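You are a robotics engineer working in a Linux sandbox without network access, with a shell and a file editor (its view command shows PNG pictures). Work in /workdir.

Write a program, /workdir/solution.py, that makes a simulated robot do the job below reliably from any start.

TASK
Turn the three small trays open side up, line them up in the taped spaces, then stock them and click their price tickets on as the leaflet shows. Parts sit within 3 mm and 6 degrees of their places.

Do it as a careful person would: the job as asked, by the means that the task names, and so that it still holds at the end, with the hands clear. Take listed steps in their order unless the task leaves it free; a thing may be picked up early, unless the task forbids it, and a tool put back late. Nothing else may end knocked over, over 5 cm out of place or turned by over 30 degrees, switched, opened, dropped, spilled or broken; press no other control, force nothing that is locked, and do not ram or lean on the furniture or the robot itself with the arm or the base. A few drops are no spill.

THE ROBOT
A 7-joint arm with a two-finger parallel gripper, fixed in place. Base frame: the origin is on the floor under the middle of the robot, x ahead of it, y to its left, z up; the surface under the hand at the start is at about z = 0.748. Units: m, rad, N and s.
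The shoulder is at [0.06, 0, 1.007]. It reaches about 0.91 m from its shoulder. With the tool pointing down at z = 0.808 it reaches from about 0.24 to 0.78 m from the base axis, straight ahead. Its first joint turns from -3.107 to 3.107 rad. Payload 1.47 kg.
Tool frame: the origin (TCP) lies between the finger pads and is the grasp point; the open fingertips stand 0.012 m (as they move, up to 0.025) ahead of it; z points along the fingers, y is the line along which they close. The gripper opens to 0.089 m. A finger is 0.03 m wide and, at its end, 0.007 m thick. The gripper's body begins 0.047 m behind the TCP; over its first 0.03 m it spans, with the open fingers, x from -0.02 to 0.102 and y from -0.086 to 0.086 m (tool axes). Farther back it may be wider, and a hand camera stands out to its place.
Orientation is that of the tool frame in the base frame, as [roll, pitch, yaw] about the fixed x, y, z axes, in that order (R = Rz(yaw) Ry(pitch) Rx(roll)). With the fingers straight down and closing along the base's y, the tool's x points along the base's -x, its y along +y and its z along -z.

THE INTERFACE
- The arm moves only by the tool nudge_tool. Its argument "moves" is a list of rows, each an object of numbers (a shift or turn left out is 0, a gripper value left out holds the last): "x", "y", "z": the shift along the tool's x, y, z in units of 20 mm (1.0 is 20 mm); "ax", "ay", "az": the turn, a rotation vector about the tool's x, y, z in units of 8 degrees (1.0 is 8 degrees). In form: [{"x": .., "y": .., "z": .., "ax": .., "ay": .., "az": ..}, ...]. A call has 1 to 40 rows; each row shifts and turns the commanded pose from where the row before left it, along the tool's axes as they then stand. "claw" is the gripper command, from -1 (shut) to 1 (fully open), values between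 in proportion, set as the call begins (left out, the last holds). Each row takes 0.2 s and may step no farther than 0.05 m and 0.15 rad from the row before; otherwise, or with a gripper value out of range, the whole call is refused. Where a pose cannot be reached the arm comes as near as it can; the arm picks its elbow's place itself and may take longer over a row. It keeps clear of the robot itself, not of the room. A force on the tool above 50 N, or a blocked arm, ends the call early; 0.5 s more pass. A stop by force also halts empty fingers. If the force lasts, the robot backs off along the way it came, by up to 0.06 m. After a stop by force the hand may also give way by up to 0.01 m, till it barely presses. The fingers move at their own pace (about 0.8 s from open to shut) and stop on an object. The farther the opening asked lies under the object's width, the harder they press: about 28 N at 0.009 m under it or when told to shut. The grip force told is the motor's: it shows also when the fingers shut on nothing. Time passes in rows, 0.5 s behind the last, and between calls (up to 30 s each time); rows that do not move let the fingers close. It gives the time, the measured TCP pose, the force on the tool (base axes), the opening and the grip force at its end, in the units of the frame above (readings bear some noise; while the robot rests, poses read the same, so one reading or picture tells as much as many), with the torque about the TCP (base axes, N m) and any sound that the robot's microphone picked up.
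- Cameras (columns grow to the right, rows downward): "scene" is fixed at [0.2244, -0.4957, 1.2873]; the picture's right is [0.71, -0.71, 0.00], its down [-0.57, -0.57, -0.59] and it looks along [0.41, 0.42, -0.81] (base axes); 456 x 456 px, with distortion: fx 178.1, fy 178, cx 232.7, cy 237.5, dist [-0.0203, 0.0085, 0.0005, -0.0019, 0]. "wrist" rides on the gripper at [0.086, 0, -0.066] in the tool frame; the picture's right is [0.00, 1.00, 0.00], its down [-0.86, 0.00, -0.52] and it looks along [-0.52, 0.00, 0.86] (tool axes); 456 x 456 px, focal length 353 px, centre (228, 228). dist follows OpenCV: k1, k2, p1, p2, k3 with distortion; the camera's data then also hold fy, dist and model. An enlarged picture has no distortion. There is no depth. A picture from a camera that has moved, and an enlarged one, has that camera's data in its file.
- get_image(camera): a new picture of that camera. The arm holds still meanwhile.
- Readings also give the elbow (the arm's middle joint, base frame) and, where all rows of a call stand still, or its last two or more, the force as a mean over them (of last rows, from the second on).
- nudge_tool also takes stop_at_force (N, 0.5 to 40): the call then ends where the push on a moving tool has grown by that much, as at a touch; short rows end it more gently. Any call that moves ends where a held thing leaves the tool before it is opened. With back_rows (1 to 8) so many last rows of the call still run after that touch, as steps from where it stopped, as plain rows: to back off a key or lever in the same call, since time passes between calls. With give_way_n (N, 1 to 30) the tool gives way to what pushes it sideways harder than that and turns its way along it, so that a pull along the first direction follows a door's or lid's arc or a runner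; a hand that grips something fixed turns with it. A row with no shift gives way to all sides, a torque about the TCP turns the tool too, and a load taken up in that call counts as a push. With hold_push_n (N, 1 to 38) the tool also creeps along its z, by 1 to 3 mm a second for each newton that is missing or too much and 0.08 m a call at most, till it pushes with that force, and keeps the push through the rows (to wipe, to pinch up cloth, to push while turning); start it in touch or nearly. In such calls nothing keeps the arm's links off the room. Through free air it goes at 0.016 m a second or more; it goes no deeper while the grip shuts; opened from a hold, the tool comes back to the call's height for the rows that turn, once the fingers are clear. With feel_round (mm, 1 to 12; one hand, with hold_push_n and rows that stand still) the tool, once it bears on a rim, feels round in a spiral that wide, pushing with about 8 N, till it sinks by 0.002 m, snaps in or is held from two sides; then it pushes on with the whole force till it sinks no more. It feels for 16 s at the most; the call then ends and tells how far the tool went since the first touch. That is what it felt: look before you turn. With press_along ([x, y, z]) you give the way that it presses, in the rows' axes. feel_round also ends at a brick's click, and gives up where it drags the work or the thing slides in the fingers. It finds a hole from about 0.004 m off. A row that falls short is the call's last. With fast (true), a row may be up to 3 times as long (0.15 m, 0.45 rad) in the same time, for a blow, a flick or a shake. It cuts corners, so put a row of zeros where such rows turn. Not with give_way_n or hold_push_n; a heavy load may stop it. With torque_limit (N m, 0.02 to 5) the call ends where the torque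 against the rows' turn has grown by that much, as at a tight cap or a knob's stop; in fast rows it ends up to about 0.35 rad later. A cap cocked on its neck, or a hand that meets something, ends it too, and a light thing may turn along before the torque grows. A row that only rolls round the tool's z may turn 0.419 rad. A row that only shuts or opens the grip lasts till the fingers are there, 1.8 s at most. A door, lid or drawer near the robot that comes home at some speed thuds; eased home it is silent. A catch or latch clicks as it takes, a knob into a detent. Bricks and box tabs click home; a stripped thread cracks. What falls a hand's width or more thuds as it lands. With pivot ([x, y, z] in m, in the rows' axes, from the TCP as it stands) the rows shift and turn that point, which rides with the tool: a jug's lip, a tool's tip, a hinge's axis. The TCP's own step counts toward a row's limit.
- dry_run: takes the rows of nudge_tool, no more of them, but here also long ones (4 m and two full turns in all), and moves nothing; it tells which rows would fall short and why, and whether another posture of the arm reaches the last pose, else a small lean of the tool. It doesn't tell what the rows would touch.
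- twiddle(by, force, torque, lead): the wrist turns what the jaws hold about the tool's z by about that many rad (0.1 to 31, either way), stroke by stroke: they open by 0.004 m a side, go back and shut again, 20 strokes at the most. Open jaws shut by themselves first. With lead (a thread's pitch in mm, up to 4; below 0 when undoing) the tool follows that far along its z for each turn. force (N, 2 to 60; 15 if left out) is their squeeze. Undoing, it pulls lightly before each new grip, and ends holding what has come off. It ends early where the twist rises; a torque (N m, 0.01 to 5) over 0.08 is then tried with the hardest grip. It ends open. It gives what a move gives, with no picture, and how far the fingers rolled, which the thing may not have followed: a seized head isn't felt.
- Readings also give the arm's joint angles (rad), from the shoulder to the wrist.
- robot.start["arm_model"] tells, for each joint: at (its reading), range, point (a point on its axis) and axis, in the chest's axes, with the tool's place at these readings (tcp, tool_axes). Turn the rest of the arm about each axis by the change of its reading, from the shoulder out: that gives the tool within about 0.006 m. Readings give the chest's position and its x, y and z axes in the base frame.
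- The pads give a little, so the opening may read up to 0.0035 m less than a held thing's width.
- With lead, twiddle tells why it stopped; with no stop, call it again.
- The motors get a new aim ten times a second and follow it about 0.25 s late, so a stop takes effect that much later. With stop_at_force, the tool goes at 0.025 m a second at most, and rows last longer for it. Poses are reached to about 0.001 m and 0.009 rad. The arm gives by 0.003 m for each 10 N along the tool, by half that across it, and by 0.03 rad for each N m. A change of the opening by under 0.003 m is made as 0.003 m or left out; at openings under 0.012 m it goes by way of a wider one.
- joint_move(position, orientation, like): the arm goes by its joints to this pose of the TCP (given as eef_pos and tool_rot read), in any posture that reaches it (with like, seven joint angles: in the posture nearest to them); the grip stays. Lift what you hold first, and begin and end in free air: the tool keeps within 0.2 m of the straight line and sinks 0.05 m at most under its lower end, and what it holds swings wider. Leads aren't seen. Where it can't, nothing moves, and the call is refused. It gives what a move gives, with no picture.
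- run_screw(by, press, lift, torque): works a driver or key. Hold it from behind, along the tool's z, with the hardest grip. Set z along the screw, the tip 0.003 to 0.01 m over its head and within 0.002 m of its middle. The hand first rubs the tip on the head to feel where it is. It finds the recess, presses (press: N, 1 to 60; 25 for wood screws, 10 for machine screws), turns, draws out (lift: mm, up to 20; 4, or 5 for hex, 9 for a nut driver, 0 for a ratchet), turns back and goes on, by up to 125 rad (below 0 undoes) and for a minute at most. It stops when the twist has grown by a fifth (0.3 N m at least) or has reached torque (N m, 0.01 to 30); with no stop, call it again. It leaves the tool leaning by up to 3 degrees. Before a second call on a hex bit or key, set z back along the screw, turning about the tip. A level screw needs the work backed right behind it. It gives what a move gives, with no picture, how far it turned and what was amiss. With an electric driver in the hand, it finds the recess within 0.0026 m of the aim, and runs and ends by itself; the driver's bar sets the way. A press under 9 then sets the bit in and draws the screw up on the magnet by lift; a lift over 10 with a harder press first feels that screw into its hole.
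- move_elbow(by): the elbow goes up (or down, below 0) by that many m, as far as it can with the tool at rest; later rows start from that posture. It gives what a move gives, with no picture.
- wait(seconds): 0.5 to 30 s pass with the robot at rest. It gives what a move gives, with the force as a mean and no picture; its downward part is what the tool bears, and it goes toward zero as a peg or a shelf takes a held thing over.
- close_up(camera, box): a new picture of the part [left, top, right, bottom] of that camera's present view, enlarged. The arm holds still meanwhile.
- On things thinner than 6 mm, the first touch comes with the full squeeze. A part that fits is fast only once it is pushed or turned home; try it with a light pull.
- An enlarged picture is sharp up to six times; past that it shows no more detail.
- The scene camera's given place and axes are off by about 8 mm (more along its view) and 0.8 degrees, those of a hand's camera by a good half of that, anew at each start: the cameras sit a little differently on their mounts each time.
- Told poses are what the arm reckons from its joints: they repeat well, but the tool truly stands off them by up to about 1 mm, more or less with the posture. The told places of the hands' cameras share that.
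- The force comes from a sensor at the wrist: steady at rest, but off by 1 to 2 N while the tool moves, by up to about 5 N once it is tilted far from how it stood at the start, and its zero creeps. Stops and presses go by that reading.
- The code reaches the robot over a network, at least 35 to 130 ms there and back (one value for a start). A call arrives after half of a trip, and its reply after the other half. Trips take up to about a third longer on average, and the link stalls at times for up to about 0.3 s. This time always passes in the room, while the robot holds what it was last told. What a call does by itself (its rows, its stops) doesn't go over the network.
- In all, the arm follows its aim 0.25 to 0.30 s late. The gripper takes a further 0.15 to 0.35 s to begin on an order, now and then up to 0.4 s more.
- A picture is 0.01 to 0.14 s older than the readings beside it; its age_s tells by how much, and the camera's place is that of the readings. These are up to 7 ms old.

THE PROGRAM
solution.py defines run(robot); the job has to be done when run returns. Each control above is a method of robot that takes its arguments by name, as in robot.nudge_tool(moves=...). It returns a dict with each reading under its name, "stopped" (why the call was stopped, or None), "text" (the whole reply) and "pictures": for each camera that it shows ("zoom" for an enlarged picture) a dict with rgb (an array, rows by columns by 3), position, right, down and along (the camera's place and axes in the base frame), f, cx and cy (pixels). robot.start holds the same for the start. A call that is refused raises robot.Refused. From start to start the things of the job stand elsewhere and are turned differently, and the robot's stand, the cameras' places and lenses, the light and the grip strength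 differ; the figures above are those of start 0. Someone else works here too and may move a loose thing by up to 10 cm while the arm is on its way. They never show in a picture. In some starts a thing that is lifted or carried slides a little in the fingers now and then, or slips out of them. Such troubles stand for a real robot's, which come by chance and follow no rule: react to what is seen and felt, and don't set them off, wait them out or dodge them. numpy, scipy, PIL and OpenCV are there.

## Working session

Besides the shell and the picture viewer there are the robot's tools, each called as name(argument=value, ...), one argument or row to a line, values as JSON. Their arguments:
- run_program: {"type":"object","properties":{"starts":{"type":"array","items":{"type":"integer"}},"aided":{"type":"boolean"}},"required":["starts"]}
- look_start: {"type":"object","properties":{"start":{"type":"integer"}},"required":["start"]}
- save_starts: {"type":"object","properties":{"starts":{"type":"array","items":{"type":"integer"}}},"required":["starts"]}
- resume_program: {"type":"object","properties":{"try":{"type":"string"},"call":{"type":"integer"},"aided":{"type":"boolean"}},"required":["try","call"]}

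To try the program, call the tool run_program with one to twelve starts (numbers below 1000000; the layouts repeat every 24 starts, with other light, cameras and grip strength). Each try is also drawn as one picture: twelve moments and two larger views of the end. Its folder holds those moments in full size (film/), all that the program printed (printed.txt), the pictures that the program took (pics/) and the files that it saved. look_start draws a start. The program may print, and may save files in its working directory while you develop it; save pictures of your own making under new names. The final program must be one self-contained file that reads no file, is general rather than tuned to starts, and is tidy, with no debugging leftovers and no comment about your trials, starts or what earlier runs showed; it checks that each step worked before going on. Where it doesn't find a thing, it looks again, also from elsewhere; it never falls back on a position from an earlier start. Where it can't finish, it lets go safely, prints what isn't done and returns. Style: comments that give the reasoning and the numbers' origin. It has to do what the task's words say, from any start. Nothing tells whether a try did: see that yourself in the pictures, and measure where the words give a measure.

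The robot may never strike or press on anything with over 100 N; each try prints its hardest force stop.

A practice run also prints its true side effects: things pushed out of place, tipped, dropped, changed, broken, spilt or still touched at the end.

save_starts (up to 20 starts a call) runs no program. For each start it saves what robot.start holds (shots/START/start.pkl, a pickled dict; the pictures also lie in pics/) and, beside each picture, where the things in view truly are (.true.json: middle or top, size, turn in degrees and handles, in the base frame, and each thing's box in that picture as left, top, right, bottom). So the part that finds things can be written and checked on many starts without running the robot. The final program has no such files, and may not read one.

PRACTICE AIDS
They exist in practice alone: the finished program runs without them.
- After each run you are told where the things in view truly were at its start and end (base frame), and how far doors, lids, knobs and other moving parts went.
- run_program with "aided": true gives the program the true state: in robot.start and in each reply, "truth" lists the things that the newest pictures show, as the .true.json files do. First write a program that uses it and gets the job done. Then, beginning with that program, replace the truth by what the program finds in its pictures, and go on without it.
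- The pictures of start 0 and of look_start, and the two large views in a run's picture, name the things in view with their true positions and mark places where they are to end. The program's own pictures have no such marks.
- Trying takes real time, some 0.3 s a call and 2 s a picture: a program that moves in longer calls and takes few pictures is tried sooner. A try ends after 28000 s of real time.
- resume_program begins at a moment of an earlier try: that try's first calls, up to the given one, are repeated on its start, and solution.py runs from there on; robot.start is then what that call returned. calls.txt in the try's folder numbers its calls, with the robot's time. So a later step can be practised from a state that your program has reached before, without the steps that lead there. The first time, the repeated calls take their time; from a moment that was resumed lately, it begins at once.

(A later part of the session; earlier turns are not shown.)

```bash
cd /workdir && cat src/c_arm.py && cat src/d_scene.py
```

```text
# ----------------------------------------------------------------------------------- the arm

class Kinematics:
    """The arm's joints, from the model that the robot tells. A posture is seven joint angles."""
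    # Elbow up and wrist unrolled, as the arm stands over the bench; the others vary the wrist.
    SEEDS = np.array([(0, 0.1, 0, 1.6, q5, q6, q7) for q7 in (-2.4, -0.8, 0.8, 2.4)
                      for q5, q6 in ((0, 1.4), (-1.1, 1.0), (1.1, 1.0), (0, -0.4))])

    def __init__(self, start):
        model, self.shoulder = start["arm_model"], np.array(start["chest position"])
        self.zero = np.array(model["at"])
        self.low, self.high = np.array(model["range"]).T
        self.points, self.axes = model["point"] + self.shoulder, unit(np.array(model["axis"]))
        self.tool = pose(model["tcp"] + self.shoulder, np.array(model["tool_axes"]).T)
        self.shoulder = self.points[0]
        self.cross = np.cross(np.eye(3), self.axes[:, None])

    def forward(self, postures):
        """For each posture: the tool's pose, and a point on each joint's axis and its direction."""
        angles = (np.atleast_2d(postures) - self.zero).T[..., None, None]
        steps = np.tile(np.eye(4), angles.shape[:2] + (1, 1))
        steps[..., :3, :3] += (np.sin(angles) * self.cross[:, None]
                               + (1 - np.cos(angles)) * (self.cross @ self.cross)[:, None])
        pivots = self.points[:, None, :, None]
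        steps[..., :3, 3:] = pivots - steps[..., :3, :3] @ pivots
        for i in range(1, 7):
            steps[i] = steps[i - 1] @ steps[i]
        points = steps[..., :3, :3] @ pivots + steps[..., :3, 3:]
        axes = steps[..., :3, :3] @ self.axes[:, None, :, None]
        return steps[6] @ self.tool, points[..., 0].swapaxes(0, 1), axes[..., 0].swapaxes(0, 1)

    def in_reach(self, T):
        """The wrist lies 0.247 behind the TCP and 0.076 to any side. Upper arm and forearm add up
        to 0.649, of which 12 mm are kept back: near full stretch the arm moves badly."""
        x, y, z = apply(inverse(T), self.shoulder)
        return np.hypot(np.hypot(x, y) - 0.076, z + 0.247) < 0.637

    def solve(self, poses, postures):
        """Damped Newton steps from the given postures. Gives postures and which of them arrived."""
        q = np.array(np.atleast_2d(postures), float)
        for _ in range(30):
            tool, points, axes = self.forward(q)
            spin = np.cross(tool[:, :3, :3], poses[..., :3, :3], axis=-2).sum(-1) / 2
            miss = np.c_[poses[..., :3, 3] - tool[:, :3, 3], 0.3 * spin]
            arrived = (np.linalg.norm(miss, axis=1) < 3e-4) & (np.abs(tool - poses).max((1, 2)) < 0.01)
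            if arrived.all():
                break
            J = np.concatenate([np.cross(axes, tool[:, None, :3, 3] - points), 0.3 * axes], 2)
            step = (J @ np.linalg.solve(J.swapaxes(1, 2) @ J + 3e-4 * np.eye(6), miss[..., None]))[..., 0]
            step /= np.maximum(1, 2 * np.abs(step).max(1, keepdims=True))
            q = np.clip(q + step, self.low + 0.04, self.high - 0.04)
        return q, arrived

    def postures(self, T, near):
        """The postures that reach a pose, best first: far from the limits, with the elbow up,
        the wrist little rolled, and not far from `near`."""
        if not self.in_reach(T):
            return []
        seeds = self.SEEDS.copy()
        wrist = apply(T, (0, 0, -0.247)) - self.shoulder
        seeds[:, 0] = np.arctan2(wrist[1], wrist[0])
        q, arrived = self.solve(T, seeds)
        q = q[arrived]
        room = np.minimum(q - self.low, self.high - q)
        cost = (4 * (np.maximum(0, 0.5 - room) ** 2).sum(1) + 0.3 * q[:, 2] ** 2 + 0.1 * q[:, 4] ** 2
                + 0.04 * np.abs(q - near).sum(1))
        kept = []
        for posture in q[np.argsort(cost)]:
            if all(np.abs(posture - other).max() > 1.0 for other in kept):
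                kept.append(posture)
        return kept

    def follow(self, posture, poses):
        """The postures along a path that starts near `posture`; None where it can't be followed."""
        path = [posture]
        for T in poses:
            q, arrived = self.solve(T, path[-1])
            if not (self.in_reach(T) and arrived[0]) or np.abs(q[0] - path[-1]).max() > 0.6:
                return None
            path.append(q[0])
        return np.array(path[1:])

    def links(self, postures):
        """Cubes along the arm from the elbow to the last joint; its links are under 0.1 thick."""
        points = self.forward(postures)[1]
        parts = np.linspace(0, 1, 6)[:, None, None]
        places = np.vstack([points[:, 3] + parts * (points[:, 4] - points[:, 3]), points[None, :, 6]])
        frames = np.tile(np.eye(4), (places.size // 3, 1, 1))
        frames[:, :3, 3] = places.reshape(-1, 3)
        return Solid(frames, np.full((len(frames), 3), 0.05))


class Arm:
    """The robot's controls. `aim` is the commanded pose, from which rows count; `tool` is the
    measured one."""

    def __init__(self, robot):
        self.robot, self.model = robot, Kinematics(robot.start)
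        self.read(robot.start)
        self.aim, self.opening = self.tool, OPEN

    def read(self, reply):
        self.tool = pose(reply["eef_pos"], Rotation.from_euler("xyz", reply["tool_rot"]).as_matrix())
        self.posture, self.gap = np.array(reply["joint angles"]), reply["finger_gap"]
        self.force, self.text = np.array(reply["wrist_force"]), reply["text"]
        return reply["stopped"]

    def call(self, control, **arguments):
        try:
            return self.read(control(**arguments))
        except self.robot.Refused as refusal:
            raise Trouble(f"the robot refused a move: {refusal}") from None

    def rows(self, stops, step):
        """Rows (in units of 20 mm and 8 degrees) along straight lines through the stops. A row
        is at most `step` long, and turns by at most 8 rad for each m of that, or 0.13 rad."""
        rows = []
        for start, stop in zip([self.aim, *stops], stops):
            spin = twist(start, stop)
            count = 1 + int(max(apart(start, stop) / step, np.linalg.norm(spin) / min(8 * step, 0.13)))
            for T in between(start, stop, count + 1)[:-1]:
                shift = (stop - start)[:3, 3] @ T[:3, :3] / 0.02
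                values = np.r_[shift, spin / (8 * DEG)] / count
                rows.append(dict(zip(("x", "y", "z", "ax", "ay", "az"), values.tolist())))
        return rows

    def slide(self, *stops, step=0.03, **options):
        """Moves in straight lines. Gives whether a touch that was asked for ended the move."""
        rows, stopped = self.rows(stops, step), None
        while rows and not stopped:
            stopped = self.call(self.robot.nudge_tool, moves=rows[:40], **options)
            rows = rows[40:]
        pressing = "hold_push_n" in options
        short = not pressing and apart(self.tool, stops[-1]) > 0.008
        self.aim = self.tool if stopped or pressing or short else stops[-1]
        if stopped and "stop_at_force" in options:
            return True
        if stopped or short:
            raise Trouble(stopped or "the arm fell short")
        return False

    def swing(self, T, posture):
        """Moves by the joints, through free air."""
        stopped = self.call(self.robot.joint_move, position=T[:3, 3].tolist(), like=posture.tolist(),
                            orientation=Rotation.from_matrix(T[:3, :3]).as_euler("xyz").tolist())
        self.aim = self.tool if stopped else T
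        if stopped:
            raise Trouble(stopped)

    def claw(self, opening):
        self.opening = round(opening, 4)
        return float(np.clip(2 * opening / 0.089 - 1, -1, 1))

    def grip(self, opening):
        if round(opening, 4) != self.opening:
            self.call(self.robot.nudge_tool, moves=[{}], claw=self.claw(opening))

    def picture(self):
        return self.robot.get_image(camera="wrist")["pictures"]["wrist"]


# --------------------------------------------------------------------------------- the scene

def viewpoint(target, toward, distance, side):
    """The tool's pose with the camera at `distance` from the target, in the direction `toward`,
    and standing out from the hand toward `side`."""
    up = unit(side - toward * (side @ toward))
    z = np.sin(CAMERA_TILT) * up - np.cos(CAMERA_TILT) * toward
    T = tool_pose(target + distance * toward, np.cross(up, toward), z)
    return T @ pose(-CAMERA)


def leaned(direction, azimuth, angle):
    return turn(np.cross(Z, heading(azimuth)) * angle) @ direction


class Scene:
    """What is known of the bench, and how the hand gets about over it and looks at it."""

    def __init__(self, arm):
        self.arm, self.things = arm, []
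        self.gain, self.mount = np.ones(3), np.zeros(6)
        self.plate = self.leaflet = None
        # Until the plate is found, the hand keeps over everything that may stand on the bench.
        self.fixed = Solid.of(((0.2, -1, 0), (1.2, 1, PLATE_TOP + 0.08)),
                              ((0.66, -1, 0), (1.2, 1, PLATE_TOP + 0.27)))
        self.column = Solid.of(((-0.07, -0.07, -0.4), (0.07, 0.07, 0.07))).moved(pose(arm.model.shoulder))

    # What stands where

    def solids(self, *but):
        return sum((thing.solid for thing in self.things if thing not in but), Solid())

    def obstacles(self, *but):
        return self.fixed + self.column + self.solids(*but)

    def all(self, kind, colour=None):
        return [thing for thing in self.things
                if thing.kind == kind and colour in (None, thing.colour)]

    def renew(self, old, new):
        self.things = [thing for thing in self.things + [new] if thing not in (old, None)]
        return new

    def space(self, colour):
        return self.plate @ pose(Y * SPACES[colour] * SPACE_PITCH)

    def outward(self, point):
        """The azimuth of a point as seen from the shoulder."""
        x, y, _ = point - self.arm.model.shoulder
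        return np.arctan2(y, x)

    def floor(self, point):
        """The height of what a thing at this point rests on; None where nothing can rest."""
        def over(frame, middle, half):
            return (np.abs(apply(inverse(frame), point)[:2] - (middle, 0)) < half).all()

        if any(over(tray.frame, 0, TRAY_RIM[:2]) for tray in self.all("tray") if tray.state == "up"):
            return self.plate[2, 3] + TRAY_FLOOR
        if over(self.plate, PLATE_MIDDLE, PLATE_HALF):
            return self.plate[2, 3]
        on_bench = over(self.plate, np.mean(BENCH_X), (np.ptp(BENCH_X) / 2, BENCH_Y))
        on_leaflet = self.leaflet is not None and over(self.leaflet, 0.2, (0.195, LEAFLET_HALF))
        return self.plate[2, 3] - PLATE_THICK if on_bench and not on_leaflet else None

    # Getting about

    def clearance(self, postures, body, obstacles):
        """The least gap to the obstacles that the arm, with `body` in its tool frame, leaves."""
        model = self.arm.model
        return min(body.moved(model.forward(postures)[0]).spacing(obstacles),
                   model.links(postures).spacing(self.fixed))

    def routes(self, start, goal, body):
        """Clear ways from one posture to another, each a list of postures with the joints moving
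        evenly in between. Where the direct way isn't clear, the arm is first drawn in and up."""
        obstacles = self.obstacles()
        margin = min(0.012, self.clearance([start, goal], body, obstacles) - 0.001)

        def drawn_in(q, part):
            return q + part * np.array([0, -0.55 - q[1], -q[2], 1.9 - q[3], 0, 0, 0])

        def clear(a, b):
            count = 3 + int(np.abs(b - a).max() / 0.04)
            return self.clearance(np.linspace(a, b, count), body, obstacles) > margin

        for first, last in sorted(product((0, 0.12, 0.3, 0.6, 1), repeat=2), key=sum):
            stops = [drawn_in(q, part) for q, part in ((start, first), (goal, last)) if part] + [goal]
            if all(clear(a, b) for a, b in zip([start] + stops, stops)):
                yield stops

    def travel(self, T, posture, load=Solid()):
        """Takes the tool, and a load in its frame, to a pose. No joint turns by more than 1.2 rad
        in one call, so that the robot has no reason to choose another way than the checked one."""
        arm = self.arm
        stops = next(self.routes(arm.posture, posture, hand(max(arm.opening, round(arm.gap, 3))) + load), None)
        if stops is None:
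            raise Trouble("no clear way there")
        for stop in stops:
            count = 2 + int(np.abs(stop - arm.posture).max() / 1.2)
            for q in np.linspace(arm.posture, stop, count)[1:]:
                arm.swing(T if np.allclose(q, posture) else arm.model.forward(q)[0][0], q)

    def posture_for(self, path, body, obstacles, margin, near=None):
        """Postures along a path of tool poses, if the arm can follow it and keep a margin."""
        model = self.arm.model
        if not all(map(model.in_reach, path)) or body.moved(path).spacing(obstacles) < margin:
            return None
        for start in model.postures(path[0], self.arm.posture if near is None else near):
            postures = model.follow(start, path)
            if postures is not None and model.links(postures).spacing(self.fixed) > 0.005:
                return postures
        return None

    def back_off(self):
        """After trouble: sets down what the hand may hold, opens a little, and rises."""
        arm = self.arm
        try:
            if arm.opening == 0 and arm.gap > 0.001:
                drop = arm.aim[2, 3] - PLATE_TOP + PLATE_THICK
                arm.slide(shifted(arm.aim, -Z * drop), step=0.003, stop_at_force=4)
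            if arm.opening == 0:
                arm.grip(min(OPEN, arm.gap + 0.008))
            arm.slide(arm.aim @ pose(-0.02 * Z), shifted(arm.aim @ pose(-0.04 * Z), 0.06 * Z), step=0.01)
        except Trouble as trouble:
            print(f"While backing off: {trouble}")

    # Looking

    def snap(self):
        """A picture from where the hand is."""
        screen = fingers(round(self.arm.gap, 3)).moved(self.arm.tool)
        return View(self.arm.picture(), screen, self.gain, self.mount)

    def go_look(self, target, distance, toward=Z, side=None):
        """Takes the camera to see the target from a direction, or as nearly so as the arm can.
        The sides lie 10 degrees off the plate's edges: pixel rows along an edge make it step."""
        arm, outward = self.arm, self.outward(target)
        sides = np.arange(10, 360, 40) * DEG if side is None else side + np.array([0, 20, -20]) * DEG
        present = np.arctan2(arm.tool[1, 0], arm.tool[0, 0])
        trials = []
        for lean, azimuth, farther in product((0, -10, 10, -20, -30, -40), sides, (0, 0.06)):
            cost = (abs(lean) / 10 + farther * 20 + 0.15 * abs(wrap(azimuth - present))
                    + 0.3 * abs(wrap(azimuth - (outward if side is None else side))))
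            trials.append((cost, viewpoint(target, leaned(toward, outward, lean * DEG),
                                           distance + farther, heading(azimuth))))
        obstacles = self.obstacles()
        for _, T in sorted(trials, key=lambda trial: trial[0]):
            postures = self.posture_for([T], hand(OPEN), obstacles, 0.02)
            if postures is not None and next(self.routes(arm.posture, postures[0], hand(OPEN)), None):
                arm.grip(OPEN)
                return self.travel(T, postures[0])
        raise Trouble("no place to look from")

    def look(self, target, distance, toward=Z, side=None):
        self.go_look(target, distance, toward, side)
        view = self.snap()
        self.notice(view)
        return view

    def notice(self, view):
        """Brings the cartons and tickets up to date with a picture. Those that it shows well are
        fitted anew. One that no longer fits is kept only if its colour is still there and nothing
        explains that better: a lamp's sheen can hide half of a carton."""
        doubtful = []
        for thing in self.all("carton") + self.all("ticket"):
            others = self.solids(thing)
            if cover(thing, view, others)[0] > 0.75:
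                fit = refine(thing, [view], others, reaches=(0.004, 0.0015, 0.001))
                coloured = cover(fit, view, others)[1]
                sure = fit.quality > 0.85 and coloured > 0.3
                self.renew(thing, fit if sure else None)
                if not sure and coloured > (0.3 if fit.quality > 0.6 else 0.7):
                    doubtful.append(fit if fit.quality > 0.6 else replace(thing, quality=0.6))
        for colour in SPACES:
            self.discover(view, colour)
        for thing in doubtful:
            rivals = [other for other in self.all("carton") + self.all("ticket")
                      if other.colour == thing.colour and other.solid.spacing(thing.solid) < -0.003]
            if all(other.quality < thing.quality for other in rivals):
                self.things = [other for other in self.things if other not in rivals] + [thing]

    def discover(self, view, colour):
        """Adds the things behind the patches of a colour that no known thing explains."""
        pixel = view.pixel(view.on_level(view.centre, PLATE_TOP))
        unknown = np.ones(view.clear.shape, np.uint8)
        for thing in self.all("carton", colour) + self.all("ticket", colour):
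            if cover(thing, view, Solid())[1] > 0.3:
                unknown &= 1 - view.draw(thing.parts())
        for _ in range(10):
            # Opening by 12 mm drops the tape, and the fringes left round known things.
            evidence = view.patches[colour] * unknown
            left = cv2.morphologyEx(np.uint8(evidence * view.clear > 0.5), cv2.MORPH_OPEN, disc(0.006 / pixel))
            count, labels, stats, middles = cv2.connectedComponentsWithStats(left)
            i = 1 + stats[1:, 4].argmax() if count > 1 else 0
            if not i or stats[i, 4] * pixel ** 2 < 0.0009:      # a tray's sticker is 6 cm2
                return
            patch, others, thing = np.uint8(labels == i), self.solids(), None
            level = self.floor(view.on_level(middles[i], PLATE_TOP + 0.02))
            if level is not None:
                reach = max(0.025, stats[i, 2:4].max() * pixel / 2 - 0.02)
                thing = identify(colour, view.on_level(middles[i], level + 0.02) - 0.02 * Z, reach,
                                 [view], evidence * cv2.dilate(patch, disc(0.020 / pixel)), others)
            if thing and (view.draw(thing.parts()) & patch).any():
                # A carton that the picture cuts off may pass for a ticket.
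                cut = (patch > cv2.erode(view.clear, disc(3), borderValue=0)).any()
                if (cover(thing, view, others)[0] > 0.7 and thing.solid.spacing(others) > -0.006
                        and not (cut and thing.kind == "ticket")):
                    self.things.append(thing)
                    patch = view.draw(thing.parts())
            unknown &= 1 - patch

    def survey(self, toward=Z, rows=(0.20,)):
        """Looks over the strip behind the plate from end to end, or over other strips."""
        for x in rows:
            start = np.sign(apply(inverse(self.plate), self.arm.tool[:3, 3])[1]) or 1
            for y in start * np.linspace(0.5, -0.5, 6):     # things also lie beside the plate's ends
                self.look(apply(self.plate, (x - 0.06 * (abs(y) > 0.4), y, 0)), 0.42, toward)

    def get_bearings(self):
        """Finds the plate, the camera's mount, the leaflet and the trays."""
        arm, shots = self.arm, []

        def shoot(target, distance, side, lean=0):
            self.go_look(target, distance, leaned(Z, side * DEG, lean * DEG), side * DEG)
            shots.append((arm.picture(), fingers(OPEN).moved(arm.tool)))

        def views():
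            return [View(*shot, self.gain, self.mount) for shot in shots]

        for x in (0.53, 0.42, 0.60):
            for y, side in ((0.25, 12), (0, -8), (-0.25, -12)):
                shoot(np.array([x, y, PLATE_TOP]), 0.53, side)
            self.gain = white_balance([picture for picture, _ in shots])
            score, plate = find_plate(views())
            if score > 0.6:     # a plate scores 0.9 to 1.4
                break
        else:
            raise Trouble("the plate isn't to be seen")
        overviews = len(shots)
        self.furnish(plate)
        self.fixed += Solid.of(((-0.2, -0.6, 0), (0.3, 0.6, 0.08)),
                               ((0.24, -0.6, 0), (0.5, 0.6, 0.27))).moved(plate)
        # Views with the camera on all sides of the hand tell its mount from the plate's place.
        for distance in (0.30, 0.36):
            for y, side, lean in ((-0.119, -110, -10), (-0.119, -20, 31), (0, 35, 10),
                                  (0.119, 20, 31), (0.119, 110, -10)):
                shoot(apply(plate, (0.02, y, 0)), distance, side, lean)
            self.plate, self.mount, miss = calibrate(views(), plate)
            if miss < 0.4:      # a good fit misses by 0.2 px
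                break
        else:
            raise Trouble("the tape can't be made out")
        for x in (0.26, 0.34):
            for y in (0.2, -0.2):
                shoot(apply(self.plate, (x, y, 0)), 0.42, 8, -8)
            self.leaflet = find_leaflet(views(), self.plate)
            if self.leaflet is not None:
                break
        self.furnish(self.plate)
        for colour in SPACES:
            middle = self.space(colour)[:3, 3]
            near = sorted(views()[:overviews], key=lambda view: np.linalg.norm(view.eye - middle))
            tray = find_tray(near[:2], middle, 0.1)
            self.things.append(replace(tray or Thing("tray", colour, "down", self.space(colour)),
                                       colour=colour))

    def furnish(self, plate):
        """Sets up the fixed obstacles: bench, wall, plate, studs and leaflet."""
        (a, b), low = PLATE_HALF, -PLATE_THICK
        spans = [((BENCH_X[0], -1, low - 0.1), (1, 1, low)), ((-0.4, BENCH_Y, low), (1, 1, 1)),
                 ((PLATE_MIDDLE - a, -b, low), (PLATE_MIDDLE + a, b, 0))]
        spans += [((STUD_X - 0.003, k * SPACE_PITCH + y - 0.003, 0),
                   (STUD_X + 0.003, k * SPACE_PITCH + y + 0.003, STUD_HEIGHT))
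                  for k in SPACES.values() for y in (-0.025, 0.025)]
        self.fixed = Solid.of(*spans).moved(plate)
        if self.leaflet is not None:    # all that lies behind its face, with 3 mm to spare
            half = LEAFLET_HALF + 0.003
            sheet = Solid.of(((-0.003, -half, 0), (0.2, half, LEAFLET_LENGTH)))
            self.fixed += sheet.moved(self.leaflet @ spun(Y * LEAFLET_LEAN))
```

```bash
cd /workdir && cat src/f_trays.py && cat dev/dbg.py dev/lib.py dev/x1.py dev/x2.py dev/build.sh dev/q3.py dev/saved.py; ls dev runs data
```

```text
# ----------------------------------------------------------------------------------- the trays

# An upturned tray stands on its handles, so its long rims are 14 mm off the plate. One finger goes
# under the far rim and levers it up while the studs hold the near rim; the other finger then shuts
# on the wall, and the hand swings the tray over.
STAGE_X = STUD_X + 0.094            # the tray's middle for that: its rim 9 mm from the studs
RIM_DEPTH = 0.022                   # how far the fingers reach over the rim
# The tray's angle, the hand's pitch (degrees), and how far the finger has been pushed in.
LEVER = ((5, 50, 0.002), (10, 48, 0.004), (15, 46, 0.008), (22, 43, 0.016), (30, 39, 0.022),
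         (40, 34, 0.025), (50, 30, 0.025))
# As steep as leaves the upper finger 4 mm over the tray: the hand then clears the cartons behind.
HOOK_PITCH, HOOK_HEIGHT = 51, 0.0085


def off_by(frame, goal):
    """The distance on the level and the angle between two frames; a half turn makes no difference."""
    return np.linalg.norm((frame - goal)[:2, 3]), abs(wrap(yaw_of(frame) - yaw_of(goal), np.pi))


def near(frame, goal, distance, degrees):
    away, angle = off_by(frame, goal)
    return away < distance and angle < degrees * DEG


def facing(frame, goal):
    """The frame, half turned if that brings it nearer to the goal."""
    return frame @ spun(Z * np.pi * (frame[:3, 0] @ goal[:3, 0] < 0))


def see_tray(scene, colour):
    """Looks at the tray of that space from above, and from elsewhere if it doesn't show."""
    old = scene.all("tray", colour)[0]
    for place, distance in ((old.place, 0.33), (scene.space(colour)[:3, 3], 0.45)):
        scene.go_look(place + 0.01 * X, distance)
        view = scene.snap()
        tray = find_tray([view], place, 0.1)
        if tray:
            scene.renew(old, replace(tray, colour=colour, frame=facing(tray.frame, scene.plate)))
            scene.notice(view)
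            LOG('seen', colour, tray.state, (inverse(scene.space(colour)) @ tray.frame)[:2, 3] * 1e3, wrap(yaw_of(tray.frame) - yaw_of(scene.plate), np.pi) / DEG, tray.quality)
            return scene.all("tray", colour)[0]
    raise Trouble(f"the tray of the {colour} space isn't to be seen")


def drag_tray(scene, tray, goal):
    """Presses both open fingertips on the tray's floor and slides it. They hold better on the
    plastic than the tray does on the plate, but creep, so the slide is quick and a little long."""
    arm = scene.arm
    height = TRAY_HEIGHT if tray.state == "down" else TRAY_FLOOR
    way, angle = (goal - tray.frame)[:3, 3], wrap(yaw_of(goal) - yaw_of(tray.frame))
    beyond = shifted(goal, 0.03 * way) @ spun(Z * (0.06 * angle + np.clip(angle, -1.5 * DEG, 1.5 * DEG)))
    for side in (1, -1):
        touch = tool_pose(Z * (height + fingertip(OPEN)), -side * Y, -Z)
        start, end = tray.frame @ touch, beyond @ touch
        path = [shifted(start, 0.07 * Z), start, end, shifted(end, 0.07 * Z)]
        postures = scene.posture_for(path, hand(OPEN), scene.obstacles(*scene.all("tray")), 0.001)
        if postures is not None:
            break
    else:
        raise Trouble("the tray can't be reached to slide it")
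    scene.travel(path[0], postures[0])
    arm.slide(shifted(start, 0.015 * Z))
    if arm.slide(shifted(start, 0.003 * Z), step=0.003, stop_at_force=5):
        raise Trouble("the fingers met something over the tray")
    depth, free = 0.0, arm.force[2]
    for _ in range(3):      # the arm gives by 0.3 mm for each newton
        depth += min(0.003, 0.0003 * (10 - arm.force[2] + free))
        arm.slide(shifted(start, -depth * Z), step=0.003)
        LOG('pressed', depth * 1e3, (arm.tool - start)[:3, 3] * 1e3, arm.force)
        if arm.force[2] - free > 6:
            break
    arm.slide(shifted(end, -depth * Z), step=0.012)
    LOG('dragged', (arm.tool - end)[:3, 3] * 1e3, arm.force)
    scene.renew(tray, replace(tray, frame=goal))
    arm.slide(path[-1])


def at_rim(frame, point, pitch, gap, camera, depth=0.0):
    """The tool pointing back over a tray and down by `pitch` degrees, with the lower pad's face
    on a point (in the tray's frame) and its tip `depth` past it."""
    z = -np.cos(pitch * DEG) * X - np.sin(pitch * DEG) * Z
    up = np.cross(Y, z)
    return frame @ tool_pose(point + up * gap / 2 - z * (fingertip(gap) - depth), camera * up, z)


def raised_rim(degrees):
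    """The far rim of an upturned tray at that angle. The tray first tips over the ends of its
    handles, 22 mm from its middle, and from 14 degrees on over the near rim."""
    half, lean = TRAY_RIM[0], turn(-Y * degrees * DEG)
    if degrees < 14:
        return lean @ (half + 0.022, 0, HANDLE) - 0.022 * X
    return lean @ (2 * half, 0, 0) - (half + 0.0015) * X


def flip_tray(scene, tray, goal):
    arm = scene.arm
    tip = np.array([TRAY_RIM[0] + 0.004, 0, HOOK_HEIGHT])
    rim = raised_rim(LEVER[-1][0]) - LEVER[-1][2] * X
    for camera in (1, -1):
        hook = at_rim(tray.frame, tip, HOOK_PITCH, OPEN, camera)
        lever = [at_rim(tray.frame, tip - 0.011 * X, HOOK_PITCH, OPEN, camera)]
        lever += [at_rim(tray.frame, raised_rim(angle) - push * X, pitch, OPEN, camera, 0.011)
                  for angle, pitch, push in LEVER]
        # The lower pad stays where it is while the hand shuts.
        shut = [(gap, at_rim(tray.frame, rim, LEVER[-1][1], gap, camera, 0.011)) for gap in (0.062, 0.036)]
        lifted = shifted(shut[-1][1], 0.032 * Z)
        # The wall leans out, so the tray hangs level when the hand is 8 degrees past upright.
        over = shifted(lifted, 0.01 * Z) @ spun(X * camera * 20 * DEG)
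        down = at_rim(goal, np.array([-0.080, 0, 0.047]), 98, 0.004, camera, RIM_DEPTH)
        above = shifted(down, 0.10 * Z)
        path = [shifted(hook, 0.09 * Z), hook, *lever, lifted, over, *between(over, above, 5)[1:], down]
        postures = scene.posture_for(path, hand(0.004), scene.obstacles(tray), 0.001)
        if postures is not None and hand(OPEN).moved([hook, *lever]).spacing(scene.obstacles(tray)) > 0:
            break
    else:
        raise Trouble("the tray's rim can't be reached")
    scene.travel(path[0], postures[0])
    arm.slide(shifted(hook, 0.012 * Z), step=0.02)
    if arm.slide(hook, step=0.003, stop_at_force=6) and apart(arm.tool, hook) > 0.003:
        raise Trouble("the finger met something beside the tray")
    arm.slide(lever[0], step=0.003)
    arm.slide(*lever[1:], step=0.006)
    DBG(scene, 'levered')
    for gap, T in shut:
        arm.slide(T, step=0.005, claw=arm.claw(gap))
    arm.grip(0)
    arm.slide(lifted, step=0.004)
    DBG(scene, 'lifted')
    if not 0.001 < arm.gap < 0.008:
        raise Trouble("the tray's wall isn't between the fingers")
    arm.slide(over, above, step=0.012)
    DBG(scene, 'above')
    arm.slide(shifted(down, 0.018 * Z), step=0.015)
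    arm.slide(shifted(down, -0.004 * Z), step=0.002, stop_at_force=3)
    DBG(scene, 'down')
    arm.grip(0.016)
    scene.renew(tray, replace(tray, state="up", frame=goal))
    arm.slide(arm.aim @ pose(-0.07 * Z), step=0.015)


def stage(scene, colour):
    """Where an upturned tray is turned over; the outer ones stand 10 mm aside to make room."""
    return scene.space(colour) @ pose((STAGE_X, 0.010 * SPACES[colour], 0))


def stage_tray(scene, colour):
    for _ in range(4):
        tray = see_tray(scene, colour)
        if tray.state == "up" or near(tray.frame, stage(scene, colour), 0.004, 3):
            return tray
        drag_tray(scene, tray, stage(scene, colour))
    raise Trouble("the tray doesn't slide to where it is to be turned")


def turn_tray(scene, colour):
    for _ in range(3):
        tray = stage_tray(scene, colour)
        if tray.state == "up":
            return
        flip_tray(scene, tray, scene.space(colour))
    raise Trouble("the tray doesn't turn over")


def line_up_tray(scene, colour):
    for _ in range(5):
        tray = see_tray(scene, colour)
        if tray.state == "down":
            turn_tray(scene, colour)
        elif near(tray.frame, scene.space(colour), 0.0012, 0.7):
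            return
        else:
            drag_tray(scene, tray, scene.space(colour))
    raise Trouble("the tray doesn't come to its space")


# development only
import pickle, time, sys, traceback
np.set_printoptions(precision=1, suppress=True, linewidth=200)
T0=time.process_time()
STATE={}
def LOG(*a):
    print(f'[{STATE.get("n",0)} t{STATE.get("t",0):.0f} cpu{time.process_time()-T0:.0f}]',*[round(float(x),2) if isinstance(x,(float,np.floating)) else x for x in a],flush=True)
SHOTS=True
def DBG(scene,tag,half=50):
    a=scene.arm
    LOG(tag,'tool',a.tool[:3,3]*1e3,'err',(a.tool-a.aim)[:3,3]*1e3,'F',a.force,'gap',a.gap*1e3,[l for l in a.text.split('\n') if 'sound' in l or 'heard' in l])
    if SHOTS:
        p=SCENECAM; d=a.tool[:3,3]-p['position']; u=p['cx']+p['f']*(d@p['right'])/(d@p['along']); v=p['cy']+p['f']*(d@p['down'])/(d@p['along'])
        u=int(np.clip(u,half,456-half)); v=int(np.clip(v,half,456-half))
        z=a.robot.close_up(camera='scene',box=[u-half,v-half,u+half,v+half])['pictures']['zoom']
        cv2.imwrite(f'd{STATE["n"]:04d}_{tag}.jpg',z['rgb'][...,::-1])
SCENECAM={}
class Spy:
    def __init__(s,r):
        s.r=r; s.start=r.start; s.Refused=r.Refused
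        if 'scene' in r.start.get('pictures',{}): SCENECAM.update({k:np.array(v) for k,v in r.start['pictures']['scene'].items() if k in ('position','right','down','along','f','cx','cy')})
    def __getattr__(s,name):
        f=getattr(s.r,name)
        def g(**k):
            STATE['n']=STATE.get('n',0)+1
            r=f(**k); STATE['t']=r.get('time_s',STATE.get('t',0))
            if r.get('stopped') and 'as much as was asked' not in r['stopped']: LOG('STOPPED',name,r['stopped'][:160])
            snd=[k for k in r if 'sound' in k or 'heard' in k]
            if snd: LOG('SOUND',[r[k] for k in snd])
            return r
        return g
def overlay(v,things,k=2):
    im=cv2.resize(np.clip(v.rgb*(0.6+0.4*v.clear[...,None]),0,255).astype('u1'),None,fx=k,fy=k,interpolation=cv2.INTER_CUBIC)
    for t in things:
        u=v.project(t.place)
        if (t.place-v.eye)@v.frame[:3,2]<0.05 or np.abs(u-228).max()>330: continue
        for w in v.project(t.outline(v)[0])*k: cv2.circle(im,(int(w[0]),int(w[1])),1,(255,0,0),-1)
        u=u*k; cv2.putText(im,f'{t.kind[:2]}{t.state[0]}{t.quality:.2f}',(int(u[0])-25,int(u[1])),0,.5,(255,0,255),2)
        if t.state=='lying': cv2.line(im,tuple(map(int,u)),tuple(map(int,v.project(t.place+0.03*t.frame[:3,0])*k)),(0,0,0),2)
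    return im
_notice=Scene.notice
def notice(self,view):
    before=pickle.dumps([(t.kind,t.colour,t.state,t.frame,t.quality) for t in self.things])
    _notice(self,view)
    cv2.imwrite(f'n{STATE["n"]:04d}.jpg',overlay(view,self.things)[...,::-1],[cv2.IMWRITE_JPEG_QUALITY,80])
    pickle.dump(dict(before=before,things=[(t.kind,t.colour,t.state,t.frame,t.quality) for t in self.things],plate=self.plate,leaflet=self.leaflet,gain=self.gain,mount=self.mount,tool=self.arm.tool,gap=self.arm.gap,q=self.arm.posture),open(f'n{STATE["n"]:04d}.pkl','wb'))
Scene.notice=notice
def restore(robot,d):
    scene=Scene(Arm(Spy(robot))); scene.plate,scene.leaflet,scene.gain,scene.mount=d['plate'],d['leaflet'],d['gain'],d['mount']
    scene.furnish(scene.plate); scene.things=[Thing(*t) for t in d['things']]
    return scene
import glob,pickle,time,sys
for f in sorted(glob.glob('/workdir/src/*.py')): exec(compile(open(f).read(),f,'exec'))
np.set_printoptions(precision=2,suppress=True,linewidth=200)
CAL=pickle.load(open('/workdir/data/cal.pkl','rb'))
def loadv(s,t='t',cal=True):
    log,st=pickle.load(open(f'/workdir/data/{t}{s}.pkl','rb')); x,g=CAL[s]; V=[]
    if not cal: g=white_balance(log[1:4])
    for p in log: V.append(View(p,fingers(OPEN).moved(pose(p['p'],p['R'])),g,x[:6]*cal))
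    return V,flat(x[6],x[7],x[9]-TAPE_THICK,x[8]),st
def overlay(v,things,k=2):
    im=cv2.resize(np.clip(v.rgb*(0.5+0.5*v.clear[...,None]),0,255).astype('u1'),None,fx=k,fy=k,interpolation=cv2.INTER_CUBIC)
    for t in things:
        if v.pixel(t.place)<=0.05/v.focal: continue
        for u in v.project(t.outline(v)[0])*k: cv2.circle(im,(int(u[0]),int(u[1])),1,(255,0,0),-1)
        u=v.project(t.place)*k; cv2.putText(im,f'{t.kind[0]}{t.state[0]}{t.quality:.2f}',(int(u[0])-25,int(u[1])),0,.5,(255,0,255),2)
        if t.state=='lying': cv2.line(im,tuple(map(int,u)),tuple(map(int,v.project(t.place+0.03*t.frame[:3,0])*k)),(0,0,0),2)
    return im
def show(ims,cols,f='/workdir/tmp/a.png'):
    ims=list(ims)
    while len(ims)%cols: ims.append(ims[0]*0)
    cv2.imwrite(f,np.vstack([np.hstack(ims[i:i+cols]) for i in range(0,len(ims),cols)])[...,::-1])

class FakeRobot:
    class Refused(Exception): pass
    def __init__(s,st): s.start=st
def offline(s):
    V,pl,st=loadv(s); p2,m,L=pickle.load(open('/workdir/data/cal2.pkl','rb'))[s]
    sc=Scene(Arm(FakeRobot(st))); sc.plate=p2; sc.leaflet=L; sc.mount=m; sc.furnish(p2)
    for v in V: v.remount(m)
    return sc,V
def pack(T): return [(t.kind,t.colour,t.state,t.frame,t.quality) for t in T]
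def loaded(s):
    sc,V=offline(s); sc.things=[Thing(*t) for t in pickle.load(open('/workdir/data/things.pkl','rb'))[s]]; return sc
import json,os
def runscene(pk):
    d=pickle.load(open(pk,'rb')); st=pickle.load(open('/workdir/shots/0/start.pkl','rb'))
    sc=Scene(Arm(FakeRobot(st))); sc.plate,sc.leaflet,sc.gain,sc.mount=d['plate'],d['leaflet'],d['gain'],d['mount']
    sc.furnish(sc.plate); sc.things=[Thing(*t) for t in d['things']]; sc.d=d; sc.arm.tool=sc.arm.aim=d['tool']; sc.arm.posture=d['q']; return sc
def runview(sc,png,gap=OPEN):
    j=json.load(open(png[:-4]+'.json')); p={k:np.array(j[k]) for k in ('position','right','down','along','f','cx','cy')}; p['rgb']=cv2.imread(png)[...,::-1]
    up=-p['down']; z=np.cos(CAMERA_TILT)*p['along']+np.sin(CAMERA_TILT)*up; T=tool_pose(p['position'],p['right'],z)@pose(-CAMERA)
    return View(p,fingers(gap).moved(T),sc.gain,sc.mount)
def run(robot):
    scene=Scene(Arm(Spy(robot)))
    scene.get_bearings(); LOG('plate',scene.plate[:3,3]*1e3,scene.leaflet[:3,3]*1e3,[(t.state,t.place*1e3,round(t.quality,2)) for t in scene.things])
    scene.survey(); LOG([(t.kind,t.colour,t.state,round(t.quality,2)) for t in scene.things])
    for c in ('green','blue','yellow'): stage_tray(scene,c)
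    for c in ('yellow','green','blue'): turn_tray(scene,c)
    for c in ('yellow','green','blue'): line_up_tray(scene,c)
def run(robot):
    scene=restore(robot,SAVED)
    for c in ('green','blue','yellow'): stage_tray(scene,c)
    for c in ('yellow','green','blue'): turn_tray(scene,c)
    for c in ('yellow','green','blue'): line_up_tray(scene,c)
#!/bin/bash
# usage: build.sh [experiment.py]
cd /workdir; cat src/*.py dev/dbg.py $@ > solution.py; python -c "import ast;ast.parse(open('solution.py').read())"
exec(open('dev/lib.py').read())
from collections import Counter
ims=[];out={}
for s in eval(sys.argv[1]):
    sc,V=offline(s); t0=time.time()
    for colour in SPACES:
        middle = sc.space(colour)[:3, 3]
        nr = sorted(V[1:4], key=lambda view: np.linalg.norm(view.eye - middle))
        tray = find_tray(nr[:2], middle, 0.1); sc.things.append(replace(tray,colour=colour))
    t1=time.time()
    for v in V[9:14]: sc.notice(v)
    print(s,[(t.state,round(t.quality,2)) for t in sc.all('tray')],[len(sc.all('carton',c)) for c in SPACES],[[t.state for t in sc.all('ticket',c)] for c in SPACES],round(min(t.quality for t in sc.things),2),round(t1-t0,1),round(time.time()-t1,1),flush=True)
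    out[s]=pack(sc.things); ims+=[overlay(v,sc.things,1) for v in V[9:14]]
show(ims[:20],5); pickle.dump(out,open('data/things.pkl','wb'))
import sys,pickle,numpy as np
d=pickle.load(open(sys.argv[1],'rb')); d.pop('before',None)
np.set_printoptions(precision=8,threshold=10**6)
import json,glob,os
j=json.load(open(os.path.dirname(sys.argv[1])+'/pics/000_scene.json'))
open('/workdir/tmp/saved.py','w').write('array=np.array\nSAVED='+repr(d)+'\nSCENECAM.update({k:np.array(v) for k,v in '+repr({k:j[k] for k in ('position','right','down','along','f','cx','cy')})+'.items()})\n')
data:
cal.pkl
cal2.pkl
s0.pkl
s1.pkl
s10.pkl
s11.pkl
s12.pkl
s13.pkl
s14.pkl
s15.pkl
s16.pkl
s17.pkl
s18.pkl
s19.pkl
s2.pkl
s3.pkl
s4.pkl
s5.pkl
s6.pkl
s7.pkl
s8.pkl
s9.pkl
t0.pkl
t1.pkl
t10.pkl
t11.pkl
t12.pkl
t13.pkl
t14.pkl
t15.pkl
t16.pkl
t17.pkl
t18.pkl
t19.pkl
t2.pkl
t3.pkl
t4.pkl
t5.pkl
t6.pkl
t7.pkl
t8.pkl
t9.pkl
things.pkl

dev:
ba.py
base.py
build.sh
col.py
dbg.py
e1.py
e2.py
e3.py
e3b.py
e4.py
fake.py
kin.py
lf.py
lf2.py
lib.py
m1.py
m2.py
mont.py
mos.py
p1.py
p2.py
p3.py
p4.py
p5.py
p6.py
p7.py
pk.py
plates.py
q1.py
q2.py
q3.py
q4.py
q5.py
q6.py
r1.py
rect.py
saved.py
t1.py
t2.py
t3.py
x1.py
x2.py

runs:
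001_start0
003_start0
004_start0
005_start0
006_start0
007_start0
008_start0
009_start0
010_start0
011_start0
012_start0
014_start0
015_start1
015_start10
015_start2
015_start3
015_start4
015_start5
015_start6
015_start7
015_start8
015_start9
016_start11
016_start12
016_start13
016_start14
016_start15
016_start16
016_start17
016_start18
016_start19
017_start18
017_start8
018_start8
019_start0
019_start1
019_start2
019_start3
019_start4
019_start5
019_start6
019_start7
019_start9
020_start10
020_start11
020_start12
020_start13
020_start14
020_start15
020_start16
020_start17
020_start19
021_start0
022_start0
023_start0
024_start0
025_start0
```

```bash
cd /workdir && sed -n 125,205p src/b_vision.py; ls runs/021_start0 | head -50; ls start0 start0/pics
```

```text
def tray_hull():
    """Points on an upright tray's outside: rounded rectangles at the rim and round the fillet."""
    rings = [(*TRAY_RIM, TRAY_HEIGHT - HANDLE - down) for down in (0.001, 0.003)]
    for angle in np.linspace(0, np.pi / 2, 4):
        rings.append((*(np.array(TRAY_BASE) - TRAY_FILLET * (1 - np.cos(angle))),
                      TRAY_FILLET * (1 - np.sin(angle))))
    angles = np.repeat(np.arange(4), 8) * np.pi / 2 + np.tile(np.linspace(0, np.pi / 2, 8), 4)
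    arc = np.c_[np.cos(angles), np.sin(angles)]
    corner = np.repeat([(1, 1), (-1, 1), (-1, -1), (1, -1)], 8, axis=0)
    return np.vstack([np.c_[corner * (a - r, b - r) + r * arc, np.full(32, z)]
                      for a, b, r, z in rings])


def tray_walls():
    """An upright tray as boxes: floor, long walls, and short walls with their handles."""
    (a, b, _), rim = TRAY_RIM, TRAY_HEIGHT - HANDLE
    spans = [((-a, -b, 0), (a, b, TRAY_FLOOR))]
    for side in (-1, 1):
        spans += [((side * (a - 0.010), -b, 0), (side * a, b, rim)),
                  ((-a, side * (b - 0.010), 0), (a, side * b, rim)),
                  ((-0.045, side * (b - 0.005), rim), (0.045, side * b, TRAY_HEIGHT))]
    return Solid.of(*spans)


TRAY_HULL, TRAY_WALLS = tray_hull(), tray_walls()


@dataclass(eq=False)
class Thing:
    """A carton, ticket or tray. Its frame lies on the surface that it rests on. x is the long
    way of a carton; a standing ticket's faces look along x, a lying one's card points along x."""
    kind: str
    colour: str
    state: str          # "up" as it is to end; else "lying" (a ticket) or "down" (a tray)
    frame: np.ndarray
    quality: float = 0.0

    @property
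    def place(self):
        return self.frame[:3, 3]

    @property
    def body(self):
        """The frame that is fixed in the thing: the same as `frame` while it stands up."""
        if self.state == "down":
            return self.frame @ pose(Z * TRAY_HEIGHT, turn(Y * np.pi))
        return self.frame @ LAID if self.state == "lying" else self.frame

    @cached_property
    def shape(self):
        """In the body's frame."""
        if self.kind != "carton":
            return TICKET if self.kind == "ticket" else TRAY_WALLS
        length, width, height = CARTON[self.colour]
        return Solid.of(((-length / 2, -width / 2, 0), (length / 2, width / 2, height)))

    @cached_property
    def solid(self):
        return self.shape.moved(self.body)

    def parts(self):
        """Convex parts, each as points."""
        return [apply(self.body, TRAY_HULL)] if self.kind == "tray" else self.solid.corners()

    def outline(self, view):
        """Points on the outline as that view sees it, 3 px apart, with their edges' directions
        and outward directions."""
        found = []
        for points in self.parts():
            uv = np.clip(view.project(points), -2000, 2000)
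            ring = cv2.convexHull(uv.astype(np.float32), returnPoints=False).ravel()
            ends = np.roll(ring, -1)
            marks = np.r_[0, np.cumsum(np.linalg.norm(uv[ends] - uv[ring], axis=1))]
            edge, part = np.divmod(np.interp(np.arange(1.5, marks[-1], 3), marks,
                                             np.arange(len(marks))), 1)
            start, way = points[ring][np.int32(edge)], (points[ends] - points[ring])[np.int32(edge)]
            at = start + part[:, None] * way
            found.append(np.stack([at, unit(way), unit(at - points.mean(0))], 1))
        at, along, outward = np.vstack(found).transpose(1, 0, 2)
        keep = np.ones(len(at), bool)
        if self.kind == "ticket":       # drop what lies against the ticket's other part
calls.txt
film
film.png
n0030.jpg
n0030.pkl
n0032.jpg
n0032.pkl
n0034.jpg
n0034.pkl
n0036.jpg
n0036.pkl
n0038.jpg
n0038.pkl
n0040.jpg
n0040.pkl
n0042.jpg
n0042.pkl
n0050.jpg
n0050.pkl
n0058.jpg
n0058.pkl
n0066.jpg
n0066.pkl
n0069.jpg
n0069.pkl
n0077.jpg
n0077.pkl
n0085.jpg
n0085.pkl
n0093.jpg
n0093.pkl
pics
printed.txt
solution.py
start0:
pics

start0/pics:
000_scene.json
000_scene.png
000_wrist.json
000_wrist.png
```

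look_start(
  start=0,
)

```text
time_s: 0.0
eef_pos: [0.459, -0.0616, 1.0318]
tool_rot: [3.142, 0.0, -3.142]
wrist_force: [0.0, 0.0, 0.0]
moment: [0.0, 0.0, 0.0]
finger_gap: 0.0887
finger_force: 0.0
joint angles: [-1.646, -0.813, 1.075, 2.066, 0.693, 1.548, 2.381]
elbow: [0.1211, 0.1918, 1.226]
chest position: [0.0001, 0.0001, 1.007]
chest axes: [[1.0, 0.0004, 0.0], [-0.0004, 1.0, 0.0], [0.0, 0.0, 1.0]]
pictures: runs/026_start0/pics/000_scene.png, runs/026_start0/pics/000_wrist.png
```

View /workdir/runs/026_start0/pics/000_scene.png

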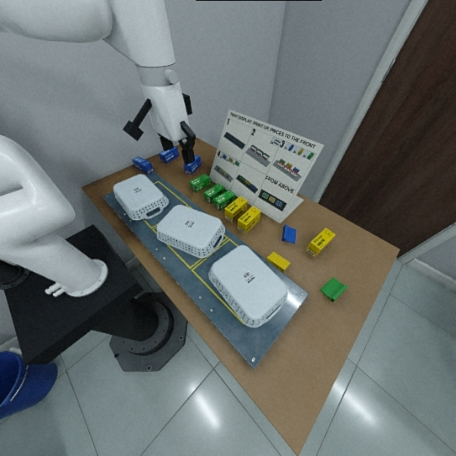

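```bash
cd /workdir && cat dev/mont.py dev/mos.py; python dev/mont.py 4 456 runs/021_start0/n003[0-8].jpg runs/021_start0/n004[02].jpg runs/021_start0/n0050.jpg
```

```text
import sys,glob
from PIL import Image, ImageDraw
def mont(fs,out,cols=3,size=600):
    rows=(len(fs)+cols-1)//cols
    im=Image.new('RGB',(cols*size,rows*size))
    for i,f in enumerate(fs):
        a=Image.open(f).convert('RGB'); s=size/max(a.size); a=a.resize((int(a.size[0]*s),int(a.size[1]*s)),Image.LANCZOS)
        ImageDraw.Draw(a).text((4,4),f.split('/')[-1],fill='red')
        im.paste(a,((i%cols)*size,(i//cols)*size))
    im.save(out)
if __name__=='__main__':
    mont(sys.argv[3:],'tmp/a.png',int(sys.argv[1]),int(sys.argv[2]))
import sys,pickle; sys.path.insert(0,'dev')
from base import *
def mosaic(pics,z=0.77,res=0.0016):
    X,Y=np.meshgrid(np.arange(0.92,0.22,-res),np.arange(0.70,-0.72,-res),indexing='ij')
    P=np.stack([X,Y,np.full_like(X,z)],-1); best=np.full(X.shape,1e9); out=np.zeros(X.shape+(3,),np.uint8)
    for p in pics:
        uv=project(p,P)-.5; im=cv2.remap(p['rgb'],uv[...,0].astype('f4'),uv[...,1].astype('f4'),cv2.INTER_LINEAR)
        c=np.abs(uv[...,0]-228)+1e3*((uv<0)|(uv>455)).any(-1)+300*((uv[...,1]>300)&(np.abs(uv[...,0]-228)>130))
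        m=(c<best)&(c<1e3); out[m]=im[m]; best[m]=c[m]
    out=np.ascontiguousarray(out)
    for r in (0.72,0.80): cv2.circle(out,(int(0.70/res),int((0.92-0.06)/res)),int(r/res),(255,0,0),1)
    return out
if __name__=='__main__':
    ims=[]
    for s in map(int,sys.argv[1:]):
        log,st=pickle.load(open(f'data/s{s}.pkl','rb')); m=mosaic(log[1:4]); cv2.putText(m,str(s),(5,30),0,1,(255,0,0),2); ims.append(m)
    cv2.imwrite('tmp/a.png',np.vstack([np.hstack(ims[i:i+2]) for i in range(0,len(ims),2)])[...,::-1])
```

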